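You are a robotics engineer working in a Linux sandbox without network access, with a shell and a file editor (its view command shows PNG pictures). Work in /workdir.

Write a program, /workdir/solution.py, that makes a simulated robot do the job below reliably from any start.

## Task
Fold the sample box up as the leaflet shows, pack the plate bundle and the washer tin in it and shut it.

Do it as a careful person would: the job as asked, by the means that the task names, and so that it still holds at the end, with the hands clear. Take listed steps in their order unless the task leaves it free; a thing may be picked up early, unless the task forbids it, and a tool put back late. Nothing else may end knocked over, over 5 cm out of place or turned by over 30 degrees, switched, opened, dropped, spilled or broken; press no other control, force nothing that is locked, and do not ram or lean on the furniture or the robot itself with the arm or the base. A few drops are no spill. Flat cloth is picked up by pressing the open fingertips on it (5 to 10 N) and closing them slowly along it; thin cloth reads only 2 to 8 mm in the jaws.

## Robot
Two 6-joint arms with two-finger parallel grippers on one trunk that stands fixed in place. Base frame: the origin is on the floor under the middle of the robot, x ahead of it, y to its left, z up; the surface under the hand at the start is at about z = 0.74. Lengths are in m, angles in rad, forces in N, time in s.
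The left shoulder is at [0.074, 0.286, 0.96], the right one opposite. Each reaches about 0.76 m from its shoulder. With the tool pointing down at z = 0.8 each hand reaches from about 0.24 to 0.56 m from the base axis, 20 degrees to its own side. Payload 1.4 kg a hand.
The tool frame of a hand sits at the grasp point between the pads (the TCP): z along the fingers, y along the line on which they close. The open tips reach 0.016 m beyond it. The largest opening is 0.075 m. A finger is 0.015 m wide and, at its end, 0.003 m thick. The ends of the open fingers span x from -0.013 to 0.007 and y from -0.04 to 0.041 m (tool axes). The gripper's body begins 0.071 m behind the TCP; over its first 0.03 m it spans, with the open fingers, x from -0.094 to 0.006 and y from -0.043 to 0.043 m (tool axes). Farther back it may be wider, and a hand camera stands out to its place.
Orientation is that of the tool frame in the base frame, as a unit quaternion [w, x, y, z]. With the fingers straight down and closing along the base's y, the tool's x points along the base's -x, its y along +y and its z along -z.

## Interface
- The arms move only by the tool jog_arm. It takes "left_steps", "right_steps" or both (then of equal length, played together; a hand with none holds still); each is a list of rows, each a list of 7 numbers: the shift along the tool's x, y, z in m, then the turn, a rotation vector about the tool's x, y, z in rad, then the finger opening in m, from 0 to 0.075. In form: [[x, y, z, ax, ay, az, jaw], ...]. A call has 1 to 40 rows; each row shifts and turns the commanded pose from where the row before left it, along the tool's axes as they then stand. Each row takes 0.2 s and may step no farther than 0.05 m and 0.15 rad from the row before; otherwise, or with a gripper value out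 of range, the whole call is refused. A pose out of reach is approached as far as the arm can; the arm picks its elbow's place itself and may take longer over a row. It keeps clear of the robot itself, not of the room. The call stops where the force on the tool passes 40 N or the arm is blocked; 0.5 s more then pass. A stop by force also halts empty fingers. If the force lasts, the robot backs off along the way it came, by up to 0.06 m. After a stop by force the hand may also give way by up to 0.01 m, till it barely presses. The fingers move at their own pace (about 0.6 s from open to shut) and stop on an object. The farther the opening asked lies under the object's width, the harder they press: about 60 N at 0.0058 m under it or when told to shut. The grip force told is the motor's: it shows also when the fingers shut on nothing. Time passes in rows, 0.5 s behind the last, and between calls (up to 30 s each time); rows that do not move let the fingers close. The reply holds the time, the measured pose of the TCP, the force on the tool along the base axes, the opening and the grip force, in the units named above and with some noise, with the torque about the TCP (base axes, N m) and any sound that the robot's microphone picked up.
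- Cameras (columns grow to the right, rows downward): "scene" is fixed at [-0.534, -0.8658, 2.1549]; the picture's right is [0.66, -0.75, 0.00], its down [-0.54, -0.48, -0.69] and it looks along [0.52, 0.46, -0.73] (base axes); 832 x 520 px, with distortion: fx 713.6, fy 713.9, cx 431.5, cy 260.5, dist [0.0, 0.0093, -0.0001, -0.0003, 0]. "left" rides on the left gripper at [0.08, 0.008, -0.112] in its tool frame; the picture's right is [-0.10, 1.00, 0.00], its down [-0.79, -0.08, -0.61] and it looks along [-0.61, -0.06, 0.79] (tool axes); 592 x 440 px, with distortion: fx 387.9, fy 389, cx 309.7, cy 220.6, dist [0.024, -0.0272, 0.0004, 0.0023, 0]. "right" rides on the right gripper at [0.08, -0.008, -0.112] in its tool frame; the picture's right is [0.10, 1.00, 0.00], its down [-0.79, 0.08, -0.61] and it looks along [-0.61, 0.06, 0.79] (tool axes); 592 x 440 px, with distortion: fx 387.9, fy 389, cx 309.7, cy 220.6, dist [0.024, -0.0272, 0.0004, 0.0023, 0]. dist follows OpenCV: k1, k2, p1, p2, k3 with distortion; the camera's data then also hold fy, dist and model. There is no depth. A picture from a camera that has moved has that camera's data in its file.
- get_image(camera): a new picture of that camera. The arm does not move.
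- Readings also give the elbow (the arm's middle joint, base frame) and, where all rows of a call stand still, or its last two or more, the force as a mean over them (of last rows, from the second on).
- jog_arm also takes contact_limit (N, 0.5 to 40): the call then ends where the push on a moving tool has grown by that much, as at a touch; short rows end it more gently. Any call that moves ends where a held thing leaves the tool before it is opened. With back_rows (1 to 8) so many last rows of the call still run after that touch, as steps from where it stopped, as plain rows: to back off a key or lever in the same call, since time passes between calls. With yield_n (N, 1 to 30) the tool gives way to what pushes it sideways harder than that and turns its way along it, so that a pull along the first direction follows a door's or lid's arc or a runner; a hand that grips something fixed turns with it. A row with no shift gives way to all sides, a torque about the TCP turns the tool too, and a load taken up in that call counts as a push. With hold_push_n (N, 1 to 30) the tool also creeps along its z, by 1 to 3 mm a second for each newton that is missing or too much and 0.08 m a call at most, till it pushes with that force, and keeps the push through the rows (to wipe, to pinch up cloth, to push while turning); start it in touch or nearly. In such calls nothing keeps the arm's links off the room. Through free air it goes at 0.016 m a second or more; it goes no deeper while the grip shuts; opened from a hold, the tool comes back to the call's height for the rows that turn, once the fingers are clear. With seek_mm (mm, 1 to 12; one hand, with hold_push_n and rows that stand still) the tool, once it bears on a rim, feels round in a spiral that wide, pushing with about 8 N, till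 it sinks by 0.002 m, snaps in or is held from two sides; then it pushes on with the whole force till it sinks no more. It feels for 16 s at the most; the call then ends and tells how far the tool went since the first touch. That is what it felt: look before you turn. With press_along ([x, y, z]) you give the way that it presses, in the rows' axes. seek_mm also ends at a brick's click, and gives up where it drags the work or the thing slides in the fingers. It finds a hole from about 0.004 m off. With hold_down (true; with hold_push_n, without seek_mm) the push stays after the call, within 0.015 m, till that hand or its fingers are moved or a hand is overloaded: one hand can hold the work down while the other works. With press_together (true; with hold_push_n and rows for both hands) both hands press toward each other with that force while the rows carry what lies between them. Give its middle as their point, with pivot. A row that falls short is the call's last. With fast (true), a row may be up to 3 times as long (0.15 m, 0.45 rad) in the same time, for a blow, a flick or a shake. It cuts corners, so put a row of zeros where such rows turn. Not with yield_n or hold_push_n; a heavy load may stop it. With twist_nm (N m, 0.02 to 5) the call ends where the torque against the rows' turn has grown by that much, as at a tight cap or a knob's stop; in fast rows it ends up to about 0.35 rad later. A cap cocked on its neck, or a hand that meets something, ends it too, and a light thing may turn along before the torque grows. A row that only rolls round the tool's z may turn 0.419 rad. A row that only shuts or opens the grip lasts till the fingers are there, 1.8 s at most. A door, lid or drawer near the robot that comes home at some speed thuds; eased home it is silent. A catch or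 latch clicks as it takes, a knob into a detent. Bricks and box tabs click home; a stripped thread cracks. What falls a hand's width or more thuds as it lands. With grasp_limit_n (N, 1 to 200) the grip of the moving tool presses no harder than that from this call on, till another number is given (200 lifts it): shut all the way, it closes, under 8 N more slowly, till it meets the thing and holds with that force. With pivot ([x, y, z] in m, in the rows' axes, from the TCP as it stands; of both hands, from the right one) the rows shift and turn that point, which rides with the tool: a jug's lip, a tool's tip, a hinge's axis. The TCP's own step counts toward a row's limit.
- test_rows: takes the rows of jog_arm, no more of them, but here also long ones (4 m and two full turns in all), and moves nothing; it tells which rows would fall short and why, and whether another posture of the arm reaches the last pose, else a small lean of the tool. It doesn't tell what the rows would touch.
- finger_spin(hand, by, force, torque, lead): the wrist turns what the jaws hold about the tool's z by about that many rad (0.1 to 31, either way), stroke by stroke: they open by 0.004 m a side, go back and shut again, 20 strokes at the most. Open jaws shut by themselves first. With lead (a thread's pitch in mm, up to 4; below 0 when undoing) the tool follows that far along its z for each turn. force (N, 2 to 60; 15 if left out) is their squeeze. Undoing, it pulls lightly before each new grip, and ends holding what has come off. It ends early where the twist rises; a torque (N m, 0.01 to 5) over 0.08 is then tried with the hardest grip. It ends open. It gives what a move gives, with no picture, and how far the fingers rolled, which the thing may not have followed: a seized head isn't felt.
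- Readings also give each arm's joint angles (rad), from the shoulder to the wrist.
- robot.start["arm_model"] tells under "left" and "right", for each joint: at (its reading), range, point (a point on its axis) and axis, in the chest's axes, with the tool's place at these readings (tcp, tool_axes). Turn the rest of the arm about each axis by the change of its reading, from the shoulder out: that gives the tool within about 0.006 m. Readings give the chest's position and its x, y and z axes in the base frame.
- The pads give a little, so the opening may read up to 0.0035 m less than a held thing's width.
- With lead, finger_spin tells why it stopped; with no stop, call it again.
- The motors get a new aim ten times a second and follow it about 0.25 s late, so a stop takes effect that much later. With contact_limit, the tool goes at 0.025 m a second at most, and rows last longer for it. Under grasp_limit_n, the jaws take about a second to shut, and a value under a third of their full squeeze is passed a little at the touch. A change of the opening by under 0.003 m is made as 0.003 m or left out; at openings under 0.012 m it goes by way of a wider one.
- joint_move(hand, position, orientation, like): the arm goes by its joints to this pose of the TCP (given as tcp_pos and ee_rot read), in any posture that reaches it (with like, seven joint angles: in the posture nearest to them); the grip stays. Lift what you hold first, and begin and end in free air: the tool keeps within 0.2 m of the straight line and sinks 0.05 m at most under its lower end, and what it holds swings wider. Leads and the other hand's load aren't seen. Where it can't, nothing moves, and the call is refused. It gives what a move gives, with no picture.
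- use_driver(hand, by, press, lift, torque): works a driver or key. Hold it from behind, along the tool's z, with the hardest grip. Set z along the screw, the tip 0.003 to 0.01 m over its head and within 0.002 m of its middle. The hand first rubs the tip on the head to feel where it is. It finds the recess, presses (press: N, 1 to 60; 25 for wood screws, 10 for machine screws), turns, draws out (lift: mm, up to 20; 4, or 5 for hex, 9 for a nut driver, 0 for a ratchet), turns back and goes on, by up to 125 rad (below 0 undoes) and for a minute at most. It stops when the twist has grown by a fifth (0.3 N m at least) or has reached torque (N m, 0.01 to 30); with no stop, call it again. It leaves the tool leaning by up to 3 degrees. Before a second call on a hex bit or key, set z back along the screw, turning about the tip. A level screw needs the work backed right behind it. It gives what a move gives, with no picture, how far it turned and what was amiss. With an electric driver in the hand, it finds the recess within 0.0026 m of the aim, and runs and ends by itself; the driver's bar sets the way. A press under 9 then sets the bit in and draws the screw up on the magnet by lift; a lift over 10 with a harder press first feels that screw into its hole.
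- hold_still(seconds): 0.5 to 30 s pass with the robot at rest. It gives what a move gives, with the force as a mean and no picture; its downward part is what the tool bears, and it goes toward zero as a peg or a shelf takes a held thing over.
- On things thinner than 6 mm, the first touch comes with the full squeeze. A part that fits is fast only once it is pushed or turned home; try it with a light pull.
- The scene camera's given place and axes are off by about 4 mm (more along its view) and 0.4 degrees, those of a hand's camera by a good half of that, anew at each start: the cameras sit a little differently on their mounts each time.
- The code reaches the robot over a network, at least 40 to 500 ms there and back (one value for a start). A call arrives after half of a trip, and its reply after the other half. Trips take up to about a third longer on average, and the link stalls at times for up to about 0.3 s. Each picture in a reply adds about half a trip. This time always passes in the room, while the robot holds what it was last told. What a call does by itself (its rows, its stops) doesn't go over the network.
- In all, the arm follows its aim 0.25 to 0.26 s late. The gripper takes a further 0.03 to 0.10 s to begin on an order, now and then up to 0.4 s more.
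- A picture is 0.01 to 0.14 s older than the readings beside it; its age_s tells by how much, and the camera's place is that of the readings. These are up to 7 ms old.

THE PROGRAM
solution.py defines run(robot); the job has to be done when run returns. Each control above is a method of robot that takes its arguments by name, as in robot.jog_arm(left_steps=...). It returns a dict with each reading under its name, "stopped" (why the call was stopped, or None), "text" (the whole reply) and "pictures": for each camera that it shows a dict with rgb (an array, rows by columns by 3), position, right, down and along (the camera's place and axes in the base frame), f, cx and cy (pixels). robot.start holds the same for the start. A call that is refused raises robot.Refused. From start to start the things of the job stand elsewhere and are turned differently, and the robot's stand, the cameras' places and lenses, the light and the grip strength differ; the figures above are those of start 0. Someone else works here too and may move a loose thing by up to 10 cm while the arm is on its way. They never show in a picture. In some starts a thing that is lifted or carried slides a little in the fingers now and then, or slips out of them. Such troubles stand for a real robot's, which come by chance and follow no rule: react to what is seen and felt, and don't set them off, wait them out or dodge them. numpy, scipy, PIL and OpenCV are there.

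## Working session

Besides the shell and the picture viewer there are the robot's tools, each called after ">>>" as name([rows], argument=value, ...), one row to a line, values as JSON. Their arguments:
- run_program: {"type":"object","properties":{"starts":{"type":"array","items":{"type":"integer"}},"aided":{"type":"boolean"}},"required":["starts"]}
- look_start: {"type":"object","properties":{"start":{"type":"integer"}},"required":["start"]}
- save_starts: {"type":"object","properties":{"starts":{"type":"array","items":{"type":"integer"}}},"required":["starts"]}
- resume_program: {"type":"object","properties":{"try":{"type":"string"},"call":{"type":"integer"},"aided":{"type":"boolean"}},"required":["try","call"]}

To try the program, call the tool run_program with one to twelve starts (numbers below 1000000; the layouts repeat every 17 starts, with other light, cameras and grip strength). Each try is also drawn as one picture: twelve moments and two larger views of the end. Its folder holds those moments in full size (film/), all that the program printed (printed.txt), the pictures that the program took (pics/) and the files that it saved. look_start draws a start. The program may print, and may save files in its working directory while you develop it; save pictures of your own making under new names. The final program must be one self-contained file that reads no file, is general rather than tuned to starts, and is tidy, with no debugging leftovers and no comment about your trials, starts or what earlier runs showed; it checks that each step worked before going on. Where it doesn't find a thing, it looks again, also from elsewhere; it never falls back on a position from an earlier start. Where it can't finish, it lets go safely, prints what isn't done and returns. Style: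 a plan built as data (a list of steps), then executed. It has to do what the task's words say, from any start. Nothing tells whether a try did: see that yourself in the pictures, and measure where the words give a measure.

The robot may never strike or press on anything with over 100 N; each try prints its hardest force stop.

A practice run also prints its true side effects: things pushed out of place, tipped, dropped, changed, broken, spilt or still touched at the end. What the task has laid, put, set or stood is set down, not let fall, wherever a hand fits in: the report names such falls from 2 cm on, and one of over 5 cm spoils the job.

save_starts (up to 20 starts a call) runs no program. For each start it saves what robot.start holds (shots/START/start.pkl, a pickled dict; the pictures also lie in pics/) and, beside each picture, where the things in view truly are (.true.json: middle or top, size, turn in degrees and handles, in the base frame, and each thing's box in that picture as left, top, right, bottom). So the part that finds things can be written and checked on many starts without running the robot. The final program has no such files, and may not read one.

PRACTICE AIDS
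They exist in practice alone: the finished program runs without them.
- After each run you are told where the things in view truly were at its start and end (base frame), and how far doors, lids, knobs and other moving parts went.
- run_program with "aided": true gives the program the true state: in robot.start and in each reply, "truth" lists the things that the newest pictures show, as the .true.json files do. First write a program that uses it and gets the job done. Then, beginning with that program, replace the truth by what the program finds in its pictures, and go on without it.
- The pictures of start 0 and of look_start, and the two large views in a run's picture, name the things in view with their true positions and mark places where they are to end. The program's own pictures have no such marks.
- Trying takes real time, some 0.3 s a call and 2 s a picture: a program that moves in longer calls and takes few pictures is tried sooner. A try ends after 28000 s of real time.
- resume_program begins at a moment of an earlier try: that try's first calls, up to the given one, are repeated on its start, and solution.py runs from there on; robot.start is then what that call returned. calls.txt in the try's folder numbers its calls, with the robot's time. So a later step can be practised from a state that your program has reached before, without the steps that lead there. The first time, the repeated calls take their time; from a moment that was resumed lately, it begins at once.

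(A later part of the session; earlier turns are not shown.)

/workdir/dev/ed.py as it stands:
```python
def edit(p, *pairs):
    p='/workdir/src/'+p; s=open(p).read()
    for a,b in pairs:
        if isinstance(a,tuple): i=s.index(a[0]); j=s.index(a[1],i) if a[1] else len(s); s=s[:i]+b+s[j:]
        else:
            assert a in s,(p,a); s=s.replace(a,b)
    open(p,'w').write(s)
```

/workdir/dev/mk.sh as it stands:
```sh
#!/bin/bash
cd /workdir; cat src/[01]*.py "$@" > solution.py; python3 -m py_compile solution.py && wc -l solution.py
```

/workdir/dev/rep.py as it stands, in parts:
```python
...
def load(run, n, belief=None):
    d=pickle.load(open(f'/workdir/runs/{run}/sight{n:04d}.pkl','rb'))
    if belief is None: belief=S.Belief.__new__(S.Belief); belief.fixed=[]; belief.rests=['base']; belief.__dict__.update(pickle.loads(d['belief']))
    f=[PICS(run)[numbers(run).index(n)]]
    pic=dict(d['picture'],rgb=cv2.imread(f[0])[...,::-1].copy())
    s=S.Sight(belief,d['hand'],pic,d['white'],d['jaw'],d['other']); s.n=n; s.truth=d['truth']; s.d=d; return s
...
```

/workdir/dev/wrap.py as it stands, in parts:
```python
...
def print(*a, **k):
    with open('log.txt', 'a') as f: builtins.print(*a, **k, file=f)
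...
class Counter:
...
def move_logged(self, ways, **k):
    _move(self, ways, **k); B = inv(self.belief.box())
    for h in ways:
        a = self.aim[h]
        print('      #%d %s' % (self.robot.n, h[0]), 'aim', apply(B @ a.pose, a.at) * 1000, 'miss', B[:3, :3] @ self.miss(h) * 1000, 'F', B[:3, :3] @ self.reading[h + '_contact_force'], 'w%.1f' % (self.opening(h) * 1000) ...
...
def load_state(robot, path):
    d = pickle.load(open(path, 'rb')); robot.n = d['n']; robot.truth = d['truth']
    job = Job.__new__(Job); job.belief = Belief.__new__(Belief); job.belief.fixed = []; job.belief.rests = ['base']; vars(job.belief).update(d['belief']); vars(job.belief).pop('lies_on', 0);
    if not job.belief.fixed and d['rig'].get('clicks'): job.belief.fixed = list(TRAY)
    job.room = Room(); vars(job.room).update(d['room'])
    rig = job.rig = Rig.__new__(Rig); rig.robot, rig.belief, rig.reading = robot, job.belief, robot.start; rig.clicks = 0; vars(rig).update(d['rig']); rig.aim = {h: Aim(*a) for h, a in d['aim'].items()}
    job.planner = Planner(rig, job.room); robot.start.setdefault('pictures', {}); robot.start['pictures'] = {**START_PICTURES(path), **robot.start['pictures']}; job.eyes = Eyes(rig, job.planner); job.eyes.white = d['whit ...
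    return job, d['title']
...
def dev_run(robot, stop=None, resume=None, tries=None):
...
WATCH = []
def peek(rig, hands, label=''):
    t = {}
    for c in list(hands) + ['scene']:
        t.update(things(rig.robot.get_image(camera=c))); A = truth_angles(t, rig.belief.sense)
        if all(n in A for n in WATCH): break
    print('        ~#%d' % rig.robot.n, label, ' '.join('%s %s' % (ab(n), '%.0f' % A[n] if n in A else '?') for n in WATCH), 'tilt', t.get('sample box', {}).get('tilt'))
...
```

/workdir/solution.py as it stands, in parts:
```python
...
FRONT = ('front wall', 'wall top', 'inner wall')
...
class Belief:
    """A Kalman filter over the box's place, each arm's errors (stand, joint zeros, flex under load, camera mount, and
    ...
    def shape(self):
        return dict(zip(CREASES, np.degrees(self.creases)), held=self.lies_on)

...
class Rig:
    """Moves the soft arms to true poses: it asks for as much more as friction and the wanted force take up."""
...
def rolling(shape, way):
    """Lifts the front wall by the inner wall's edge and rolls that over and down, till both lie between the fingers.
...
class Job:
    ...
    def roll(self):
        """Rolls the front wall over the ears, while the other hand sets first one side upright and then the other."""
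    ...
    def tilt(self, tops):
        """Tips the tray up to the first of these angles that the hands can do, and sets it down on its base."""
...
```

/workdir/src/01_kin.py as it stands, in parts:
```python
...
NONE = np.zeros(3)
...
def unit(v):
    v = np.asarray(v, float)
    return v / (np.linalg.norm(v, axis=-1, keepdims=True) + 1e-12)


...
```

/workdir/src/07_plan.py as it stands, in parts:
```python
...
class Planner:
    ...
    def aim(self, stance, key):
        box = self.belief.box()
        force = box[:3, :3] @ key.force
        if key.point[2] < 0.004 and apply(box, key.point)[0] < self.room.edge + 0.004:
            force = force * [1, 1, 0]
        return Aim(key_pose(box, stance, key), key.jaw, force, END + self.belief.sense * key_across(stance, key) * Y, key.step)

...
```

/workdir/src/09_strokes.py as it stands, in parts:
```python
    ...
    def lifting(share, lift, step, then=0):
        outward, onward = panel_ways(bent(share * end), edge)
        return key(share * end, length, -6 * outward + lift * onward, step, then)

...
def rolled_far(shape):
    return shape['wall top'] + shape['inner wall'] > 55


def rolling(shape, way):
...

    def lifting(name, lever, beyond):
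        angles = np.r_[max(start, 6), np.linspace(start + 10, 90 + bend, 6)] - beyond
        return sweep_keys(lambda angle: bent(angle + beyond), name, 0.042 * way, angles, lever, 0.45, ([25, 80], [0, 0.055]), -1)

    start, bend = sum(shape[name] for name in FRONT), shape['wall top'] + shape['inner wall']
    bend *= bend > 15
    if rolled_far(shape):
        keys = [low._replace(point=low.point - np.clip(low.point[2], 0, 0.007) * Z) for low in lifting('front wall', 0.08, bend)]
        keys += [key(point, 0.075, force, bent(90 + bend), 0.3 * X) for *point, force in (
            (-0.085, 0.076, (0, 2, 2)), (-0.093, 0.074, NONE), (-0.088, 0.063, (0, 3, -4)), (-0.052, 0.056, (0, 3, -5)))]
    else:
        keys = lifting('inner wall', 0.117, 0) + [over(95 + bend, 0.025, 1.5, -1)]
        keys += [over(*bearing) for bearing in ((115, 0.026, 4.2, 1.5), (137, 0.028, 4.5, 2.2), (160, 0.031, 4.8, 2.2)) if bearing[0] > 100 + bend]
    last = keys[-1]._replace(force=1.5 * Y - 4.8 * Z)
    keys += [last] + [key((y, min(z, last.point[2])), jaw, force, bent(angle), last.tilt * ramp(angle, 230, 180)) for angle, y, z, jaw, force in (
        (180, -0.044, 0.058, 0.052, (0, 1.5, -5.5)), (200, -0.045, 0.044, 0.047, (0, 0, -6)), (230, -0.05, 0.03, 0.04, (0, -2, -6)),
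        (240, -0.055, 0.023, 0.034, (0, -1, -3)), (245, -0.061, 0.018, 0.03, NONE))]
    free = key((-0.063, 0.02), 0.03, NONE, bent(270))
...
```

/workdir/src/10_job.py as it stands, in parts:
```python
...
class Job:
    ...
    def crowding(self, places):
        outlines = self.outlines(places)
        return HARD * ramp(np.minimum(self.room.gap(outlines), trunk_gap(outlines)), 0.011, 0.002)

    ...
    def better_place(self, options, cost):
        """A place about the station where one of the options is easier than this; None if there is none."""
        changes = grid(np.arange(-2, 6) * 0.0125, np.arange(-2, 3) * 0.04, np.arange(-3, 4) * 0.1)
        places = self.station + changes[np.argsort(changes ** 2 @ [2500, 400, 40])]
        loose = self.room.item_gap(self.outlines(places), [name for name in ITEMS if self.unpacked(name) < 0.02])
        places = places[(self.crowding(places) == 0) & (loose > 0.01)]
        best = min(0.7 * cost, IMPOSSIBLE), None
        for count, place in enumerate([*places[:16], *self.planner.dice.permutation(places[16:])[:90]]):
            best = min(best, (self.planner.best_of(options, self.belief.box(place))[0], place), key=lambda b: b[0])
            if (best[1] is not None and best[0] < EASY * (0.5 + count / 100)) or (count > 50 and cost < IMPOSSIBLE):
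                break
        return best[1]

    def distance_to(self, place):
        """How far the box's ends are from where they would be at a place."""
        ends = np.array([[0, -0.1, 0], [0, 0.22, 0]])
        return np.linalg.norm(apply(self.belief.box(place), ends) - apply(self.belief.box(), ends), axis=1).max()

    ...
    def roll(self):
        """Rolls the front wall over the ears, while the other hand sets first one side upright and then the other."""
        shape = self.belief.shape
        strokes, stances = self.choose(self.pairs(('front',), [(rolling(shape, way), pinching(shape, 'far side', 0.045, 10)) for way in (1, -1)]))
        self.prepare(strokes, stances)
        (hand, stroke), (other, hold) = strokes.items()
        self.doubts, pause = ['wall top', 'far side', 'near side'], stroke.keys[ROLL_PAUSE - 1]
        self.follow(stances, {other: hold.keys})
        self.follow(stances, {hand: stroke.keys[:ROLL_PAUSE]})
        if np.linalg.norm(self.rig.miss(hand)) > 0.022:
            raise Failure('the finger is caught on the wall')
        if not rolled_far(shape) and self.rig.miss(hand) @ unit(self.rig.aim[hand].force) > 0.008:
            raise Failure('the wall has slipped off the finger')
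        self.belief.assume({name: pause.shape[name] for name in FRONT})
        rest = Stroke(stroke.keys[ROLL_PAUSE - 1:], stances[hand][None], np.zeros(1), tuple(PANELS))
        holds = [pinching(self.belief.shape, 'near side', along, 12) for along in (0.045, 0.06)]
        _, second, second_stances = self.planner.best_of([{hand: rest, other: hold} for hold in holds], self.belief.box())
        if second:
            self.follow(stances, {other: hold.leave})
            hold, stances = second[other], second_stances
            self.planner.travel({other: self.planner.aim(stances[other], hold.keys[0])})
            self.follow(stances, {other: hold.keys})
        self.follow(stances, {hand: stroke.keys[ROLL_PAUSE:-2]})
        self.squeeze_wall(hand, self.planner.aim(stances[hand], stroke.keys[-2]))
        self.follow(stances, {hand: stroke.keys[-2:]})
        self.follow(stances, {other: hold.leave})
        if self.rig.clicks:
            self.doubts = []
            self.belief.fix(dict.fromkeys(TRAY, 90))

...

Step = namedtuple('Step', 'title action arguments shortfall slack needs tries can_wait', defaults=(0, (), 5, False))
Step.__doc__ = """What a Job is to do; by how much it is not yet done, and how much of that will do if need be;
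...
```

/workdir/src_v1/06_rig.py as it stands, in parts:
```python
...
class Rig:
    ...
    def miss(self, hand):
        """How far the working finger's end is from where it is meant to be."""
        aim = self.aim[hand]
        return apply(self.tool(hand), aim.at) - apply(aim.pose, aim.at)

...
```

```bash
cd /workdir; d=runs/143_start221; grep -v "plan cost\|fit #" $d/log.txt | cut -c1-150 | sed 's/^ *//'; grep "plan cost" $d/log.txt | cut -c1-150 | head -2
```

```text
=== #169 0s roll the front wall over attempt 0
#173 r aim [-86.5  45.   36.1] miss [ 0.2 -0.6  0.2] F [ 0.7  1.7 10.6] w2.1
#174 l aim [ 42.  -52.   58.8] miss [-1.5  2.6 -0.8] F [ 0.7 -1.1  5.2] w75.0
#175 r aim [-86.5  45.  101.1] miss [ 3.6 -0.6 -0.8] F [3.5 2.1 0. ] w39.9
#177 r aim [86.5 45.  35.6] miss [ 0.8 -0.7  0.4] F [-0.8  0.8 14.9] w2.1
#178 l aim [ 42.  -61.   20.7] miss [-3.6  4.8 -0.7] F [-0.4  1.9  1.6] w30.0
#179 l grip 0 -> 8.1
#180 l grip 0 -> 9.0
#181 l aim [-76.9 -87.6  56. ] miss [2.1 2.5 7.2] F [ 1.5  1.1 28.3] w9.3
** #182 heard: click, click
#182 l grip 20 -> 20.1
#183 l aim [ 42.  -63.   92.7] miss [-1.9 -4.5 -2.2] F [ 2.5 -0.3  0. ] w29.1
#184 r aim [ 86.5  45.  100.6] miss [ 0.4  1.5 -0.9] F [-0.7 -1.2  0. ] w39.9
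#187 514s cpu2  base [408.1 133.9 182.1] err None tilt None
nw 11 nbe 87 fbe 84
END None 522s
    plan cost 1.0 option 0 of 2 {'l': ([0.34, 0.03, -0.94], [0.94, 0.08, 0.34]), 'r': ([0.0, -0.64, -0.76], [0.0, 0.76, -0.64])} at [410.6 133.5] 0.2s
    plan cost 0.3 option 0 of 2 {'l': ([0.34, 0.03, -0.94], [0.94, 0.08, 0.34]), 'r': ([0.0, -0.39, -0.92], [0.0, 0.92, -0.39])} at [410.  133.7] 0.1s
```

```bash
cd /workdir; cat > dev/x.py <<'EOF'
def run(robot):
    job, _ = load_state(Counter(robot), '/workdir/runs/126_start221/state0204.pkl')
    WATCH[:] = FRONT
    def move(self, ways, **k):
        if 'left' in ways and len(ways['left']) == 12:
            for a, b in ((0, 4), (4, 7), (7, 12)):
                move_logged(self, {'left': ways['left'][a:b]}, **k); peek(self, ['left'])
        else:
            move_logged(self, ways, **k); print(len(next(iter(ways.values()))))
    Rig.move = move
    try: job.roll()
    except Failure as e: print(e)
EOF
cat > /tmp/n.py <<'EOF'
import os; os.environ['OFFLINE']='1'
exec(open('solution.py').read())
d=pickle.load(open('/workdir/runs/126_start221/state0204.pkl','rb'))
b=Belief.__new__(Belief); b.fixed=[]; b.rests=['base']; vars(b).update(d['belief'])
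print({n: round(b.shape[n]) for n in FRONT})
for k in rolling(b.shape,1).keys: print(k.point*1000, round(k.jaw*1000), k.force, np.round(k.tilt[0],2), k.then)
EOF
dev/mk.sh dev/wrap.py dev/x.py; python3 /tmp/n.py
```

```text
2503 solution.py
{'front wall': 12, 'wall top': 47, 'inner wall': 49}
[  42.  -144.4   63. ] 0 [0. 0. 0.] 0.45 0
[  42.  -144.4    3. ] 0 [0. 0. 0.] 0.45 0
[  42.  -144.4    0. ] 0 [0. 0. 0.] 0.45 0
[  42.  -144.4    0. ] 0 [-0. -0. -2.] 0.45 -1
[  42.  -132.4    0. ] 0 [-0.   3.6 -0. ] 0.45 0
[  42.  -129.9    6.3] 0 [0.  4.  0.3] 0.45 0
[  42.  -123.    16.2] 10 [ 0.   3.7 -0.2] 0.45 0
[  42.  -113.6   24.2] 24 [0.  2.6 0.2] 0.45 0
[  42.  -102.3   30.6] 38 [0. 2. 1.] 0.45 0
[ 42.  -92.9  34.6] 51 [0.  2.3 0.6] 0.45 0
[ 42.  -83.1  36.1] 55 [0.  2.6 0. ] 0.45 0
[ 42. -85.  76.] 75 [0. 2. 2.] 0.3 0
[ 42. -93.  74.] 75 [0. 0. 0.] 0.3 0
[ 42. -88.  63.] 75 [ 0.  3. -4.] 0.3 0
[ 42. -52.  56.] 75 [ 0.  3. -5.] 0.3 0
[ 42. -52.  56.] 75 [ 0.   1.5 -4.8] 0.3 0
[ 42. -44.  56.] 52 [ 0.   1.5 -5.5] 0.3 0
[ 42. -45.  44.] 47 [ 0.  0. -6.] 0.18 0
[ 42. -50.  30.] 40 [ 0. -2. -6.] -0.0 0
[ 42. -55.  23.] 34 [ 0. -1. -3.] 0.0 0
[ 42. -61.  18.] 30 [0. 0. 0.] 0.0 0
[ 42. -63.  20.] 30 [0. 0. 0.] 0.0 0
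[ 42. -63.  90.] 30 [0. 0. 0.] 0.0 0
```

>>> resume_program(try="126_start221", call=204, aided=true)

```text
start 221: the program ran to its end; ended at 628 s after 32 calls; force stops 0; side effects: none; picture: runs/144_start221/film.png
truly, at the start (base frame, m): sample box middle [0.324, 0.105, 0.741], turned -174.0 degrees; plate bundle middle [0.347, -0.306, 0.748], turned -33.0 degrees; sample box inside top [0.325, 0.103, 0.743], turned -174.0 degrees; washer tin middle [0.473, -0.294, 0.748], turned -116.0 degrees; sample box right back ear middle [0.223, -0.015, 0.741], turned to 0.0 degrees (shut 90.0, open 0.0); sample box right side middle [0.211, 0.092, 0.741], turned to -0.0 degrees (shut 90.0, open 0.0); sample box back wall middle [0.337, -0.003, 0.741], turned to -0.0 degrees (shut 90.0, open 0.0); sample box right lid wing middle [0.246, -0.122, 0.741], turned to 0.0 degrees (shut 90.0, open 0.0); sample box lid middle [0.348, -0.107, 0.741], turned to 0.0 degrees (shut 90.0, open 0.0); sample box right front ear middle [0.199, 0.199, 0.741], turned to -0.0 degrees (shut 90.0, open 0.0); sample box front wall middle [0.312, 0.214, 0.741], turned to -0.0 degrees (shut 90.0, open 0.0); sample box left back ear middle [0.45, 0.011, 0.741], turned to 0.0 degrees (shut 90.0, open 0.0); sample box left side middle [0.438, 0.118, 0.741], turned to -0.0 degrees (shut 90.0, open 0.0); sample box wall top middle [0.309, 0.244, 0.741], turned to -0.0 degrees (shut 90.0, open 0.0); sample box left lid wing middle [0.451, -0.099, 0.741], turned to 0.0 degrees (shut 90.0, open 0.0); sample box inner wall middle [0.305, 0.275, 0.741], turned to 0.0 degrees (shut 90.0, open 0.0)
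truly, at the end (base frame, m): sample box middle [0.377, 0.119, 0.741], turned -175.0 degrees; sample box inside top [0.377, 0.117, 0.743], turned -175.0 degrees; washer tin middle [0.473, -0.294, 0.748], turned -116.0 degrees; sample box inner wall middle [0.367, 0.23, 0.8], turned to 80.2 degrees (shut 90.0, open 0.0); sample box right front ear middle [0.31, 0.193, 0.771], turned to 87.3 degrees (shut 90.0, open 0.0); sample box wall top middle [0.365, 0.246, 0.778], turned to 15.2 degrees (shut 90.0, open 0.0); sample box front wall middle [0.368, 0.222, 0.758], turned to 37.3 degrees (shut 90.0, open 0.0); sample box right back ear middle [0.324, 0.035, 0.771], turned to 87.2 degrees (shut 90.0, open 0.0); sample box right side middle [0.288, 0.111, 0.769], turned to 85.0 degrees (shut 90.0, open 0.0); sample box left front ear middle [0.429, 0.204, 0.772], turned to 86.9 degrees (shut 90.0, open 0.0); sample box back wall middle [0.386, 0.01, 0.742], turned to 0.0 degrees (shut 90.0, open 0.0); sample box left side middle [0.465, 0.127, 0.769], turned to 84.8 degrees (shut 90.0, open 0.0); sample box left back ear middle [0.444, 0.043, 0.772], turned to 83.7 degrees (shut 90.0, open 0.0); sample box right lid wing middle [0.293, -0.106, 0.746], turned to 11.6 degrees (shut 90.0, open 0.0); sample box lid middle [0.395, -0.093, 0.742], turned to -0.1 degrees (shut 90.0, open 0.0); sample box left lid wing middle [0.499, -0.088, 0.742], turned to 1.1 degrees (shut 90.0, open 0.0)
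truly, parts that move: sample box right back ear turns from 90 (shut) to 0 (open) degrees: 0 at the start, 0 to 87.3 on the way, 87.2 at the end; sample box right side turns from 90 (shut) to 0 (open) degrees: -0 at the start, -0 to 90 on the way, 85 at the end; sample box back wall turns from 90 (shut) to 0 (open) degrees: -0 at the start, -0 to 0.4 on the way, 0 at the end; sample box right lid wing turns from 90 (shut) to 0 (open) degrees: 0 at the start, 0 to 11.7 on the way, 11.6 at the end; sample box lid turns from 90 (shut) to 0 (open) degrees: 0 at the start, -0.1 to 0.2 on the way, -0.1 at the end; sample box right front ear turns from 90 (shut) to 0 (open) degrees: -0 at the start, -0 to 89.5 on the way, 87.3 at the end; sample box front wall turns from 90 (shut) to 0 (open) degrees: -0 at the start, -0 to 80.8 on the way, 37.3 at the end; sample box left back ear turns from 90 (shut) to 0 (open) degrees: 0 at the start, 0 to 83.8 on the way, 83.7 at the end
```

```bash
cd /workdir; d=runs/144_start221; grep -v "plan cost\|fit #" $d/log.txt | cut -c1-150 | sed 's/^ *//' | head -24
```

```text
#209 r aim [-86.5  45.   35.9] miss [-0.9 -2.   0.2] F [-0.8 -0.2 11.2] w2.1
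7
#210 l aim [  42.  -144.4    2.7] miss [3.3 0.3 1.3] F [ 1.7 -0.3  2.9] w0.0
4
#211 l aim [  42.  -113.6   28.2] miss [ 6.6 -2.7  3.2] F [ 0.2 -2.7 -1.2] w23.7
~#212  fw 47 wt 15 iw 80 tilt 0
#213 l aim [ 42.  -83.1  40.1] miss [ 5.8 -1.2  3.2] F [ 0.9 -3.3  0.7] w54.9
~#214  fw 81 wt 15 iw 80 tilt 0
#215 l aim [ 42.  -52.   60.1] miss [-10.8  -0.3 -14.5] F [-0.1  0.5  0.1] w74.7
~#216  fw 34 wt 15 iw 80 tilt 0
#217 r aim [-86.5  45.  100.9] miss [ 0.8 -0.1  0.2] F [ 2.   1.8 -1.4] w39.9
3
#219 r aim [86.5 45.  35.6] miss [ 0.2 -1.4  0. ] F [ 0.3  1.6 12.8] w2.1
7
#220 l aim [ 42.  -61.   20.7] miss [ -8.2 -23.8  -0.3] F [ 1.  -3.3  4.3] w46.8
5
#221 l grip 0 -> 46.8
#222 l grip 51 -> 51.0
#223 l aim [ 42.  -63.   30.7] miss [ -6.9 -11.8  -5.5] F [ 1.3 -1.8 -0.6] w51.3
1
#224 l grip 0 -> 44.7
#225 l grip 49 -> 48.9
#226 l aim [ 42.  -63.   37.7] miss [-7.3 -8.8 -4.2] F [-1.3 -0.6 -0.4] w48.9
1
```

```bash
cd /workdir/dev; cat > /tmp/e.py <<'EOF'
from ed import edit
edit('09_strokes.py', ("""lifting('front wall', 0.08, bend)]
""", """lifting('front wall', 0.08, bend)]
        keys.append(keys[-1]._replace(force=5 * Y, then=8))
"""), ("(-0.085, 0.076, (0, 2, 2)), (-0.093, 0.074, NONE), (-0.088, 0.063,", "(-0.085, 0.075, (0, 2, 2)), (-0.093, 0.071, NONE), (-0.088, 0.062,"))
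EOF
PYTHONPATH=$PYTHONPATH:. python3 /tmp/e.py; cd ..; cat > dev/x.py <<'EOF'
def run(robot):
    dev_run(robot, stop='press its tabs home', resume='/workdir/runs/126_start221/state0204.pkl', tries=2)
EOF
dev/mk.sh dev/wrap.py dev/x.py
```

```text
2494 solution.py
```

>>> resume_program(try="126_start221", call=204)

```text
start 221: the program ran to its end; ended at 635 s after 24 calls; force stops 0; side effects: none; picture: runs/145_start221/film.png
truly, at the start (base frame, m): sample box middle [0.324, 0.105, 0.741], turned -174.0 degrees; plate bundle middle [0.347, -0.306, 0.748], turned -33.0 degrees; sample box inside top [0.325, 0.103, 0.743], turned -174.0 degrees; washer tin middle [0.473, -0.294, 0.748], turned -116.0 degrees; sample box right back ear middle [0.223, -0.015, 0.741], turned to 0.0 degrees (shut 90.0, open 0.0); sample box right side middle [0.211, 0.092, 0.741], turned to -0.0 degrees (shut 90.0, open 0.0); sample box back wall middle [0.337, -0.003, 0.741], turned to -0.0 degrees (shut 90.0, open 0.0); sample box right lid wing middle [0.246, -0.122, 0.741], turned to 0.0 degrees (shut 90.0, open 0.0); sample box lid middle [0.348, -0.107, 0.741], turned to 0.0 degrees (shut 90.0, open 0.0); sample box right front ear middle [0.199, 0.199, 0.741], turned to -0.0 degrees (shut 90.0, open 0.0); sample box front wall middle [0.312, 0.214, 0.741], turned to -0.0 degrees (shut 90.0, open 0.0); sample box left back ear middle [0.45, 0.011, 0.741], turned to 0.0 degrees (shut 90.0, open 0.0); sample box left side middle [0.438, 0.118, 0.741], turned to -0.0 degrees (shut 90.0, open 0.0); sample box wall top middle [0.309, 0.244, 0.741], turned to -0.0 degrees (shut 90.0, open 0.0); sample box left lid wing middle [0.451, -0.099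, 0.741], turned to 0.0 degrees (shut 90.0, open 0.0); sample box inner wall middle [0.305, 0.275, 0.741], turned to 0.0 degrees (shut 90.0, open 0.0)
truly, at the end (base frame, m): sample box middle [0.372, 0.12, 0.742], turned -174.0 degrees; plate bundle middle [0.347, -0.306, 0.748], turned -33.0 degrees; sample box inside top [0.373, 0.118, 0.743], turned -174.0 degrees; washer tin middle [0.473, -0.294, 0.748], turned -116.0 degrees; folded work shirt middle [0.39, 0.546, 0.769], turned -89.0 degrees; folded work shirt middle [0.407, 0.551, 0.749], turned -91.0 degrees; sample box wall top middle [0.365, 0.198, 0.797], turned to 87.2 degrees (shut 90.0, open 0.0); sample box front wall middle [0.365, 0.201, 0.769], turned to 89.5 degrees (shut 90.0, open 0.0); sample box inner wall middle [0.365, 0.194, 0.77], turned to 92.0 degrees (shut 90.0, open 0.0); sample box lid flap middle [0.402, -0.192, 0.742], turned to 0.3 degrees (shut 90.0, open 0.0)
truly, parts that move: sample box right back ear turns from 90 (shut) to 0 (open) degrees: 0 at the start, 0 to 87.3 on the way, 87.2 at the end; sample box right side turns from 90 (shut) to 0 (open) degrees: -0 at the start, -0 to 92 on the way, 89.8 at the end; sample box back wall turns from 90 (shut) to 0 (open) degrees: -0 at the start, -0 to 0.1 on the way, -0 at the end; sample box right lid wing turns from 90 (shut) to 0 (open) degrees: 0 at the start, 0 to 11.7 on the way, 11.6 at the end; sample box lid turns from 90 (shut) to 0 (open) degrees: 0 at the start, -0.1 to 0 on the way, 0 at the end; sample box right front ear turns from 90 (shut) to 0 (open) degrees: -0 at the start, -0 to 119.5 on the way, 89.6 at the end; sample box front wall turns from 90 (shut) to 0 (open) degrees: -0 at the start, -0 to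 90.5 on the way, 89.5 at the end; sample box left back ear turns from 90 (shut) to 0 (open) degrees: 0 at the start, 0 to 83.8 on the way, 83.8 at the end
END None
```

```bash
cd /workdir; d=runs/145_start221; grep -v "plan cost\|fit #" $d/log.txt | cut -c1-150 | sed 's/^ *//'; cat runs/125_start222/printed.txt; cat runs/125_start222/calls.txt | wc -l
```

```text
=== #204 0s roll the front wall over attempt 0
#209 r aim [-86.5  45.   35.9] miss [-0.4 -1.2 -0.3] F [-0.8 -2.5 10.9] w2.1
#210 l aim [  42.  -144.4    2.7] miss [ 2.3 -1.4  1.2] F [ 2.2 -0.3  3.8] w0.0
#211 l aim [ 42.  -83.1  40.1] miss [3.2 5.  4.3] F [-0.7 -3.5 -0.2] w54.9
#213 l aim [ 42. -52.  60.] miss [-3.3  1.9 -1.5] F [-1.8 -2.4  4. ] w75.0
#214 r aim [-86.5  45.  100.9] miss [0.5 1.1 0.3] F [ 0.1 -0.3  0. ] w39.9
#216 r aim [86.5 45.  35.6] miss [-0.1 -1.9  0.1] F [ 0.1 -0.7 16.2] w2.1
#217 l aim [ 42.  -61.   20.7] miss [-1.8  8.6  2. ] F [0.9 2.7 1.7] w30.3
#218 l grip 0 -> 8.1
#219 l grip 0 -> 9.0
#220 l aim [-76.9 -87.6  56. ] miss [4.3 3.9 7.4] F [ 1.5  0.4 29.5] w9.3
** #221 heard: click, click
#221 l grip 20 -> 20.4
#222 l aim [ 42.  -63.   92.7] miss [-0.3 -2.4 -0.5] F [ 0.   0.1 -0.5] w29.4
#223 r aim [ 86.5  45.  100.6] miss [ 0.3 -0.   0.4] F [ 0.1  0.2 -0.3] w39.9
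#227 628s cpu2  base [382.  115.4 184.8] err None tilt None
nw 11 nbe 86 fbe 84
END None 635s
fold the far wing in: the hands find no room for it
fold the far wing in: the hands find no room for it
fold the far wing in: the hands find no room for it
fold the far wing in: the hands find no room for it
pack the washer tin: the fingers missed the washer tin
The box is folded, packed and shut.
396
```

```bash
cd /workdir/dev; cat > /tmp/e.py <<'EOF'
from ed import edit
edit('10_job.py', ("        if not rolled_far(shape) and self.rig.miss(hand) @ unit(self.rig.aim[hand].force) > 0.008:", "        if self.rig.miss(hand) @ unit(self.rig.aim[hand].force) > (0.012 if rolled_far(shape) else 0.008):"))
EOF
PYTHONPATH=$PYTHONPATH:. python3 /tmp/e.py; cd ..; awk '/fold the back wall up/{f=1} f' runs/126_start222/log.txt | grep -v "fit #\| aim " | cut -c1-40,95-175 | awk '/fold the flap in/{exit} {print}' | head -40; cat src/07_plan.py | sed -n 1,271p
```

```text
=== #249 761s fold the back wall up atte
    plan cost 0.6 option 5 of 36 {'l': (7.2] 3.7s
  #258 806s cpu70  base [401.  100.9 180
      bw 37 lid -2 flap 9 nw 10 nbe 86 f
=== #258 806s fold the far wing in attem
    plan cost 100.0 option None of 3  at
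    plan cost 3.5 option 0 of 3 {'r': ([-0.0, -1.0], [0.72, 0.7, -0.0])} at [400.  90.] 2.7s
    plan cost 0.0 option 0 of 2 {'l': ([] 0.1s
  #264 830s cpu75  base [401.   90.6 180
      bw 37 lid -2 flap 9 nw 10 nbe 86 f
    plan cost 4.3 option 0 of 3 {'r': ([0, -0.0, -1.0], [0.72, 0.7, -0.0])} at [401.   90.6] 2.0s
  #283 902s cpu84  back wall [401.4  91.
      bw 33 flap 10 nw 10 nbe 88 fw 103 
=== #283 902s fold the near wing in atte
    plan cost 1.5 option 1 of 3 {'r': ([2, 0.0, -0.98], [0.98, -0.01, -0.2])} at [401.4  91.1] 2.7s
  #298 966s cpu91  back wall [401.3  91.
      bw 32 flap 10 nw 102 nbe 88 fw 103


# ---------------------------------------------------------------- the table and what stands on it

class Room:
    """A map of the table: its near edge, the low things on it and the tall ones at the back, which lean away.
    The room beside the robot isn't seen; it counts as taken up to the shoulders' height."""

    CELL = 0.005
    XS, YS = np.arange(0.05, 0.95, CELL), np.arange(-0.8, 0.8, CELL)
    POINTS = grid(XS, YS, [TABLE])

    def __init__(self):
        self.edge, self.items = 0.33, {}
        self.tall = self.distances(self.POINTS[:, 0].reshape(len(self.XS), -1) > 0.45)
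        self.low = np.ones_like(self.tall)

    def distances(self, taken):
        return distance_transform_edt(~taken) * self.CELL if taken.any() else np.ones(taken.shape)

    def from_blank(self, box):
        return self.distances((panel_at(apply(inv(box), self.POINTS)) >= 0).reshape(len(self.XS), -1))

    def draw(self, sights, box):
        """Makes the map from pictures: a spot is free if one of them shows wood there."""
        def cells(values):
            return np.reshape(values, (len(self.XS), -1))

        def cleaned(mask, size):
            return cv2.morphologyEx(mask.astype(np.uint8), cv2.MORPH_OPEN, np.ones((size, size), np.uint8)) > 0

        plain, seen = (np.array([pick(layer(s), s.pixels(self.POINTS)) for s in sights]) for layer in (lambda s: s.layers['plain'], lambda s: s.free))
        wood = cleaned(cells(plain.min(0) < -0.5), 3)
        rows = wood[:, wood.sum(0) > 20]
        self.edge = np.percentile(self.XS[rows.argmax(0)], 15)
        free = wood | (self.from_blank(box) < 0.015) | (self.XS < self.edge + 0.02)[:, None]
        taken = cleaned(~free & ~self.about_items(), 5)
        white = cells(np.maximum(plain, 0).sum(0) > 0.6 * seen.sum(0))
        self.tall = self.distances(np.maximum.accumulate(cleaned(taken & white, 7), 0))
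        self.low = self.distances(taken)

    def about_items(self):
        gaps = [block_gaps(as_balls(self.POINTS), *self.item_block(name)) for name in self.items]
        return (np.min(gaps + [np.ones(len(self.POINTS))], 0) < 0.02).reshape(self.low.shape)

    def free_about_items(self):
        self.low = self.distances((self.low == 0) & ~self.about_items())

    def on_brink(self, x, margin=0.0):
        """Whether a finger that lands there, to go for the card's edge, might catch on the table's instead."""
        return np.abs(x - self.edge + 0.0055) < 0.0125 + margin

    def item_block(self, name):
        return on_table(self.items[name]) @ pose(p=0.008 * Z), np.array([ITEMS[name].length / 2, ITEMS[name].across / 2, 0.008])

    def lookup(self, field, x, y):
        return pick(field, np.stack([y - self.YS[0], x - self.XS[0]], -1) / self.CELL)

    def gap(self, balls):
        """The least distance of some balls from what stands on the table for good, and from the room beside the robot."""
        x, y, height, radius = np.moveaxis(balls - [0, 0, TABLE, 0], -1, 0)
        tall = np.maximum(0.9 * self.lookup(self.tall, x - 0.45 * height, y), height - 0.28)
        low = np.maximum(self.lookup(self.low, x, y), height - 0.045)
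        beside = np.max([x - self.edge, 0.49 - np.abs(y), height - 0.225], 0)
        return (np.min([tall, low, beside], 0) - radius).min(-1)

    def item_gap(self, balls, but=()):
        gaps = [block_gaps(balls, *self.item_block(name)).min(-1) for name in self.items if name not in but]
        return np.min(gaps, 0) if gaps else np.ones(balls.shape[:-2])


# ---------------------------------------------------------------- choosing how to hold the hands, and how to get there

Key = namedtuple('Key', 'point jaw force finger tilt shape step then', defaults=(NONE, NONE, NONE, None, 0.02, 0))
Key.__doc__ = """A moment of a stroke, in the box's frame: where the finger on the side `finger` ends (or the middle between
both), the force exerted, a turn added to the hand's stance, the box's shape by then, the length of a row on the way there,
and how many seconds to stay (or FEEL: to take the height felt there as the table's)."""
FEEL = -1
Stroke = namedtuple('Stroke', 'keys stances costs touches leave', defaults=((), ()))
Stroke.__doc__ = """Keys, the stances to choose from with their costs, what the fingers may touch, and the keys to let go with."""

GAZE = unit([-0.45, 0, 0.9])
PARK = {h: Aim(tips_at(frame(0.2 * X - Z, -X - 0.6 * SIDE[h] * Y), np.array([0.34, 0.48 * SIDE[h], 1.0])), 0.075) for h in SIDE}
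EASY, HARD, IMPOSSIBLE = 12, 18, 100


def key_across(stance, key):
    return key.jaw / 2 * np.sign(stance[..., 1] @ key.finger)


def key_pose(box, stance, key):
    R = rot(key.tilt) @ stance
    lowest_corner = np.maximum(0.008 * R[..., 2:, 0], -0.002 * R[..., 2:, 0])
    return box @ tips_at(R, key.point + lowest_corner * Z, key_across(stance, key)) * [1, np.linalg.det(box), 1, 1]


def strain(gap, wanted):
    return 3 * np.maximum(0, 1 - gap / wanted) ** 2 + IMPOSSIBLE * (gap < 0)


def crossing(shapes, other_shapes):
    """The cost of two arms passing through these shapes in step."""
    gap = min(ball_gap(shapes, other_shapes).min(), ball_gap(shapes[1:] + shapes[:-1], other_shapes[1:] + other_shapes[:-1]).min() / 2) - 0.004
    return strain(gap, 0.026) + 2 * strain(gap, 0.009)


class Planner:
    """Knows what stands in the arms' way. With a whim it also chooses what is not quite the best, to try something new."""

    def __init__(self, rig, room):
        self.rig, self.belief, self.room = rig, rig.belief, room
        self.whim, self.dice = 0.0, np.random.default_rng(0)

    def room_gap(self, balls):
        return np.minimum(self.room.gap(balls), trunk_gap(balls) - 0.008)

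    def work_gap(self, balls, box, shape=None, touches=()):
        """The gap to table, box and items; the finger ends may touch, and whole fingers the things named."""
        index, count = np.arange(balls.shape[-2]), len(FINGER)
        ends = (index < 2 * count) & (FINGER[index % count, 2] > -0.004) & bool(touches)
        gap = np.minimum((balls[..., ~ends, 2] - balls[..., ~ends, 3] - TABLE).min(-1), self.room.item_gap(balls, touches))
        lowest = (balls[..., 2] - balls[..., 3]).reshape(-1, len(index)).min(0)
        for name, (T, half) in zip(PANELS, panel_blocks(box, shape or self.belief.shape)):
            used = ~(index < 2 * count if name in touches else ends) & (lowest < T[2, 3] + np.abs(T[2, :3]) @ half + 0.03)
            if used.any():
                gap = np.minimum(gap, block_gaps(balls[..., used, :], T, half).min(-1))
        return gap

    def free_gap(self, balls):
        gaps = [self.work_gap(balls, self.belief.box(), {**self.belief.shape, 'held': name}) for name in self.belief.rests]
        return np.min([self.room_gap(balls)] + gaps, 0)

    def resting(self, hand):
        return self.belief.body(hand, self.rig.q[hand], self.rig.aim[hand].jaw)

    def shapes(self, hand, q, jaw, commanded=None):
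        """An arm's true shape, and the one that the robot keeps the other arm out of."""
        return self.belief.body(hand, q, jaw), arm_balls(hand, q if commanded is None else commanded, jaw, GUARDED_FOREARM)

    def swing_gap(self, stroke, box):
        """How near the parts of the box that rise in a stroke come to the trunk and the room."""
        outlines = np.array([box_outline(key.shape or self.belief.shape)[EDGE_CUT][::2] for key in stroke.keys])
        points = np.linspace(outlines[:-1], outlines[1:], 4).reshape(-1, 3)
        balls = as_balls(apply(box, np.vstack([Z, points[points[:, 2] > 0.05]])), 0.004)
        return min(trunk_gap(balls), self.room.gap(balls))

    def rate(self, hand, stroke, box, keep=40):
        """The best stances for a stroke, their costs, and the arm's shape at each key, as it is and as it is commanded."""
        poses = np.stack([key_pose(box, stroke.stances, key) for key in stroke.keys], 1)
        q, margin = self.belief.joints(hand, poses)
        extra, share = lead(hand, q, np.array([box[:3, :3] @ key.force for key in stroke.keys]), END)
        asked = q + extra
        spare = np.minimum(asked - LIMITS[:, 0], LIMITS[:, 1] - asked).min(-1)
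        cost = stroke.costs + 8 * (1 - share.min(1)) ** 2 + strain(np.minimum(margin, spare + 0.1).min(1) - 0.04, 0.2)
        cost += IMPOSSIBLE * any(key.force[2] < -8 and apply(box, key.point)[0] < self.room.edge + 0.008 for key in stroke.keys)
        cost += HARD * any(key.then == FEEL and self.room.on_brink(apply(box, key.point)[0]) for key in stroke.keys)
        cost += self.whim * self.dice.random(len(cost))
        fit = np.argsort(cost)[:5 * keep]
        room, work, shapes = 1.0, 1.0, []
        for i, key in enumerate(stroke.keys):
            balls, ahead = arm_balls(hand, ik(hand, poses[fit, i])[0], key.jaw), arm_balls(hand, asked[fit, i], key.jaw, GUARDED_FOREARM)
            room = np.minimum(room, np.minimum(self.room_gap(balls), trunk_gap(ahead) - 0.006))
            work = np.minimum(work, self.work_gap(balls, box, key.shape, stroke.touches))
            shapes.append(np.concatenate([balls, ahead], 1).astype(np.float32))
        cost = cost[fit] + strain(room, 0.025) + strain(work, 0.008)
        best = np.argsort(cost)[:keep]
        return stroke.stances[fit[best]], cost[best], np.stack(shapes, 1)[best]

    def choose(self, strokes, box, worst=IMPOSSIBLE):
        """The cost and the stances of {hand: stroke}. A second hand stays at its last key if it is one that lets go later;
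        else both go in step."""
        (hand, stroke), *rest = strokes.items()
        stances, costs, shapes = self.rate(hand, stroke, box)
        costs += strain(self.swing_gap(stroke, box), 0.01)
        if not rest or costs.min() >= worst:
            return costs.min(), {hand: stances[costs.argmin()]}
        others, other_costs, other_shapes = self.rate(*rest[0], box, 80)
        if rest[0][1].leave:
            count = len(stroke.keys)
            shapes, other_shapes = shapes[:, [0, -1, *range(count)]], other_shapes[:, [0, 0] + [-1] * count]
        bounds = costs[:, None] + other_costs + strain(ball_gap(shapes[:, None, ::4, ::7], other_shapes[:, ::4, ::7]).min(-1) - 0.004, 0.026)
        best = worst, None
        for i, j in zip(*np.unravel_index(np.argsort(bounds, None)[:200], bounds.shape)):
            if bounds[i, j] < best[0]:
                cost = costs[i] + other_costs[j] + crossing(shapes[i], other_shapes[j])
                best = min(best, (cost, {hand: stances[i], OTHER[hand]: others[j]}), key=lambda b: b[0])
        return best

    def best_of(self, options, box):
        """The cost, the strokes and the stances of the best of [{hand: stroke}]."""
        best = IMPOSSIBLE, None, None
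        for strokes in options:
            cost, stances = self.choose(strokes, box, best[0])
            if cost < best[0]:
                best = cost, strokes, stances
            if best[0] < 0.4:
                break
        return best

    def aim(self, stance, key):
        box = self.belief.box()
        force = box[:3, :3] @ key.force
        if key.point[2] < 0.004 and apply(box, key.point)[0] < self.room.edge + 0.004:
            force = force * [1, 1, 0]
        return Aim(key_pose(box, stance, key), key.jaw, force, END + self.belief.sense * key_across(stance, key) * Y, key.step)

    def viewpoints(self, hand, target, views, jaw, other):
        """The poses from which a hand's camera looks at a point, for views as in CALIBRATIONS, their postures and costs."""
        azimuths, distances, leans, cants = views.T[..., None]
        R = frame(-Z + 0 * leans, rot(azimuths * SIDE[hand] * Z) @ X) @ rot(leans * Y) @ rot(cants * SIDE[hand] * X)
        T = pose(R, target - distances * (R @ GAZE) - R @ self.belief.lens(hand)[:3, 3])
        q, margin = self.belief.joints(hand, T)
        balls = arm_balls(hand, ik(hand, T)[0], jaw)
        cost = strain(margin - 0.05, 0.2) + strain(self.free_gap(balls) - 0.015, 0.03)
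        if other:
            cost += strain(ball_gap(balls, arm_balls(OTHER[hand], ik(OTHER[hand], other.pose)[0], other.jaw)) - 0.02, 0.06)
        return T, q, cost

    def viewpoint(self, hand, target, view, other):
        """A free aim close to that of a view."""
        changes = grid(np.arange(-4, 5) * 0.25, [0, 0.04, 0.08, 0.13], [-0.15, 0, 0.15, 0.3], [0])
        T, _, cost = self.viewpoints(hand, target, changes + view, 0.075, other)
        cost += changes ** 2 @ [1, 40, 6, 0]
        return Aim(T[cost.argmin()], 0.075) if cost.min() < IMPOSSIBLE else PARK[hand]

    def slack(self, hand, paths, jaw, other):
        """By how much each path is clearer than it has to be; toward its ends it need be no clearer than they are."""
        shapes = self.shapes(hand, paths, max(jaw, self.rig.aim[hand].jaw))
        apart = np.minimum(*map(ball_gap, shapes, other))
        gaps = np.min([self.free_gap(shapes[0]), apart, 3 * apart - 0.024], 0)
        share, wanted = np.linspace(0, 1, gaps.shape[-1]), 0.045 if self.rig.carrying == hand else 0.025
        ends = np.minimum(wanted, gaps[..., [0, -1]] - 0.2 * np.abs(gaps[..., [0, -1]])) - wanted
        return (gaps - wanted + 0.002 - ends[..., :1] * ramp(share, 0.25, 0) - ends[..., 1:] * ramp(share, 0.75, 1)).min(-1)

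    def route(self, hand, goal, jaw):
        """Postures that lead clear of everything to the goal, straight or by way of one between; None if there are none."""
        rig, start, share = self.rig, self.rig.q[hand], np.linspace(0, 1, 25)[:, None]
        other = self.shapes(OTHER[hand], rig.q[OTHER[hand]], rig.jaw[OTHER[hand]], ik(OTHER[hand], rig.sent[OTHER[hand]])[0])
        if min(map(ball_gap, self.shapes(hand, goal, jaw), other)) < 0.003:
            return None
        if self.slack(hand, start + share * (goal - start), jaw, other) > 0:
            return [start, goal]
        best = -0.012, None
        for spread in (0.15, 0.25, 0.35, 0.5, 0.7):
            vias = (start + goal) / 2 + spread * (self.dice.normal(size=(30, 6)) * [0.7, 0.7, 0.7, 1, 0.7, 0.7] + [0, -1, 0, 0, 0, 0])
            vias = np.clip(vias, LIMITS[:, 0] + 0.15, LIMITS[:, 1] - 0.15)
            vias = vias[ik(hand, fk(hand, vias))[1] > 0.1, None]
            slack = self.slack(hand, start + ramp(share, 0, 0.5) * (vias - start) + ramp(share, 0.5, 1) * (goal - vias), jaw, other)
            best = max(best, (slack.max(), [start, vias[slack.argmax(), 0], goal]), key=lambda b: b[0])
            if best[0] > 0:
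                break
        return best[1]

    def travel(self, aims):
        """Brings the hands to {hand: aim}: together if the straight ways are free, else one after the other."""
        rig, legs = self.rig, list(aims.items())
        if len(aims) == 2:
            paths = joint_paths({h: [rig.q[h], self.belief.joints(h, aim.pose)[0]] for h, aim in legs})
            if all(self.slack(h, paths[h], aim.jaw, self.shapes(OTHER[h], paths[OTHER[h]], 0.075)) > 0 for h, aim in legs):
                return rig.swing(paths, aims)
        aside = OTHER[legs[0][0]]
        for order in (legs, legs[::-1], [(aside, PARK[aside])] + legs):
            for hand, aim in order:
                if rig.aim[hand] is not aim:
                    postures = self.route(hand, self.belief.joints(hand, aim.pose)[0], aim.jaw)
                    if postures is None:
                        break
                    rig.swing(joint_paths({hand: postures}), {hand: aim})
            else:
                return
        raise Failure('a hand finds no free way')
```

```bash
cd /workdir; awk '{t=$2; if (NR>1 && t-p>14) print "gap", prev, "->", $0; p=t; prev=$0}' runs/125_start222/calls.txt | tail -22; sed -n 250,290p runs/125_start222/calls.txt | awk '{printf "%s:%s:%s ", $1,$2,substr($4,1,3)}'
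```

```text
250:773.5:hol 251:781.7:jog 252:786.2:jog 253:794.3:jog 254:794.6:get 255:795.0:get 256:801.6:joi 257:802.6:joi 258:805.8:jog 259:806.0:get 260:806.5:get 261:812.0:joi 262:813.0:joi 263:814.2:jog 264:814.5:get 265:814.9:get 266:821.0:joi 267:822.0:joi 268:823.3:jog 269:823.5:get 270:824.0:get 271:830.1:joi 272:831.0:joi 273:832.3:jog 274:832.5:get 275:832.9:get 276:842.3:jog 277:842.6:get 278:849.5:jog 279:854.9:jog 280:855.2:get 281:855.6:get 282:864.2:jog 283:864.5:get 284:873.1:jog 285:877.9:jog 286:878.2:get 287:881.4:jog 288:890.7:jog 289:891.9:jog 290:900.6:hol 
```

```bash
cd /workdir/dev; cat > /tmp/e.py <<'EOF'
from ed import edit
edit('10_job.py', ("""        places = places[(self.crowding(places) == 0) & (loose > 0.01)]
""", """        elsewhere = np.array([self.distance_to(place) > 0.012 for place in places])
        places = places[(self.crowding(places) == 0) & (loose > 0.01) & elsewhere]
"""), ("A place about the station where one of the options", "Another place about the station where one of the options"),
("defaults=(0, (), 5, False)", "defaults=(0, (), 6, False)"))
EOF
PYTHONPATH=$PYTHONPATH:. python3 /tmp/e.py; cd ..; sed -n '/^def rolled_far/,/^def latching/p' src/09_strokes.py; dev/mk.sh dev/wrap.py dev/full.py; python3 -m pyflakes solution.py 2>/dev/null | head
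```

```text
def rolled_far(shape):
    return shape['wall top'] + shape['inner wall'] > 55


def rolling(shape, way):
    """Lifts the front wall by the inner wall's edge and rolls that over and down, till both lie between the fingers.
    The finger bears near the creases and pulls outward, so that the narrow wall top takes its share of the bend.
    A wall that has been rolled far and has sprung back is lifted by its corner, which the finger then climbs over."""
    def bent(angle):
        half = max(angle - 90, bend) / 2
        return {**shape, 'front wall': angle - 2 * half, 'wall top': half, 'inner wall': half}

    def key(point, jaw, force, state, tilt=NONE):
        return Key(np.r_[0.042 * way, point], jaw, np.array(force, float), Y, tilt, state, 0.007)

    def over(angle, out, push, pull):
        outward, onward = panel_ways(bent(angle), 'inner wall')
        return key(on_panel(bent(angle), 'inner wall', 0, out, -CARD / 2)[1:], 0.055, push * onward + pull * outward, bent(angle))

    def lifting(name, lever, beyond):
        angles = np.r_[max(start, 6), np.linspace(start + 10, 90 + bend, 6)] - beyond
        return sweep_keys(lambda angle: bent(angle + beyond), name, 0.042 * way, angles, lever, 0.45, ([25, 80], [0, 0.055]), -1)

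    start, bend = sum(shape[name] for name in FRONT), shape['wall top'] + shape['inner wall']
    bend *= bend > 15
    if rolled_far(shape):
        keys = [low._replace(point=low.point - np.clip(low.point[2], 0, 0.007) * Z) for low in lifting('front wall', 0.08, bend)]
        keys.append(keys[-1]._replace(force=5 * Y, then=8))
        keys += [key(point, 0.075, force, bent(90 + bend), 0.3 * X) for *point, force in (
            (-0.085, 0.075, (0, 2, 2)), (-0.093, 0.071, NONE), (-0.088, 0.062, (0, 3, -4)), (-0.052, 0.056, (0, 3, -5)))]
    else:
        keys = lifting('inner wall', 0.117, 0) + [over(95 + bend, 0.025, 1.5, -1)]
        keys += [over(*bearing) for bearing in ((115, 0.026, 4.2, 1.5), (137, 0.028, 4.5, 2.2), (160, 0.031, 4.8, 2.2)) if bearing[0] > 100 + bend]
    last = keys[-1]._replace(force=1.5 * Y - 4.8 * Z)
    keys += [last] + [key((y, min(z, last.point[2])), jaw, force, bent(angle), last.tilt * ramp(angle, 230, 180)) for angle, y, z, jaw, force in (
        (180, -0.044, 0.058, 0.052, (0, 1.5, -5.5)), (200, -0.045, 0.044, 0.047, (0, 0, -6)), (230, -0.05, 0.03, 0.04, (0, -2, -6)),
        (240, -0.055, 0.023, 0.034, (0, -1, -3)), (245, -0.061, 0.018, 0.03, NONE))]
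    free = key((-0.063, 0.02), 0.03, NONE, bent(270))
    found, costs = stances(Y, (-0.35, 0.35), (-0.08, 0, 0.08))
    used = (found[:, 2, 0] > 0) & (found[:, 0, 0] * way > 0)
    return Stroke(keys + [free, above(free, 0.07)], found[used], costs[used], FRONT + ('near front ear', 'far front ear'))


def latching(shape):
2494 solution.py
```

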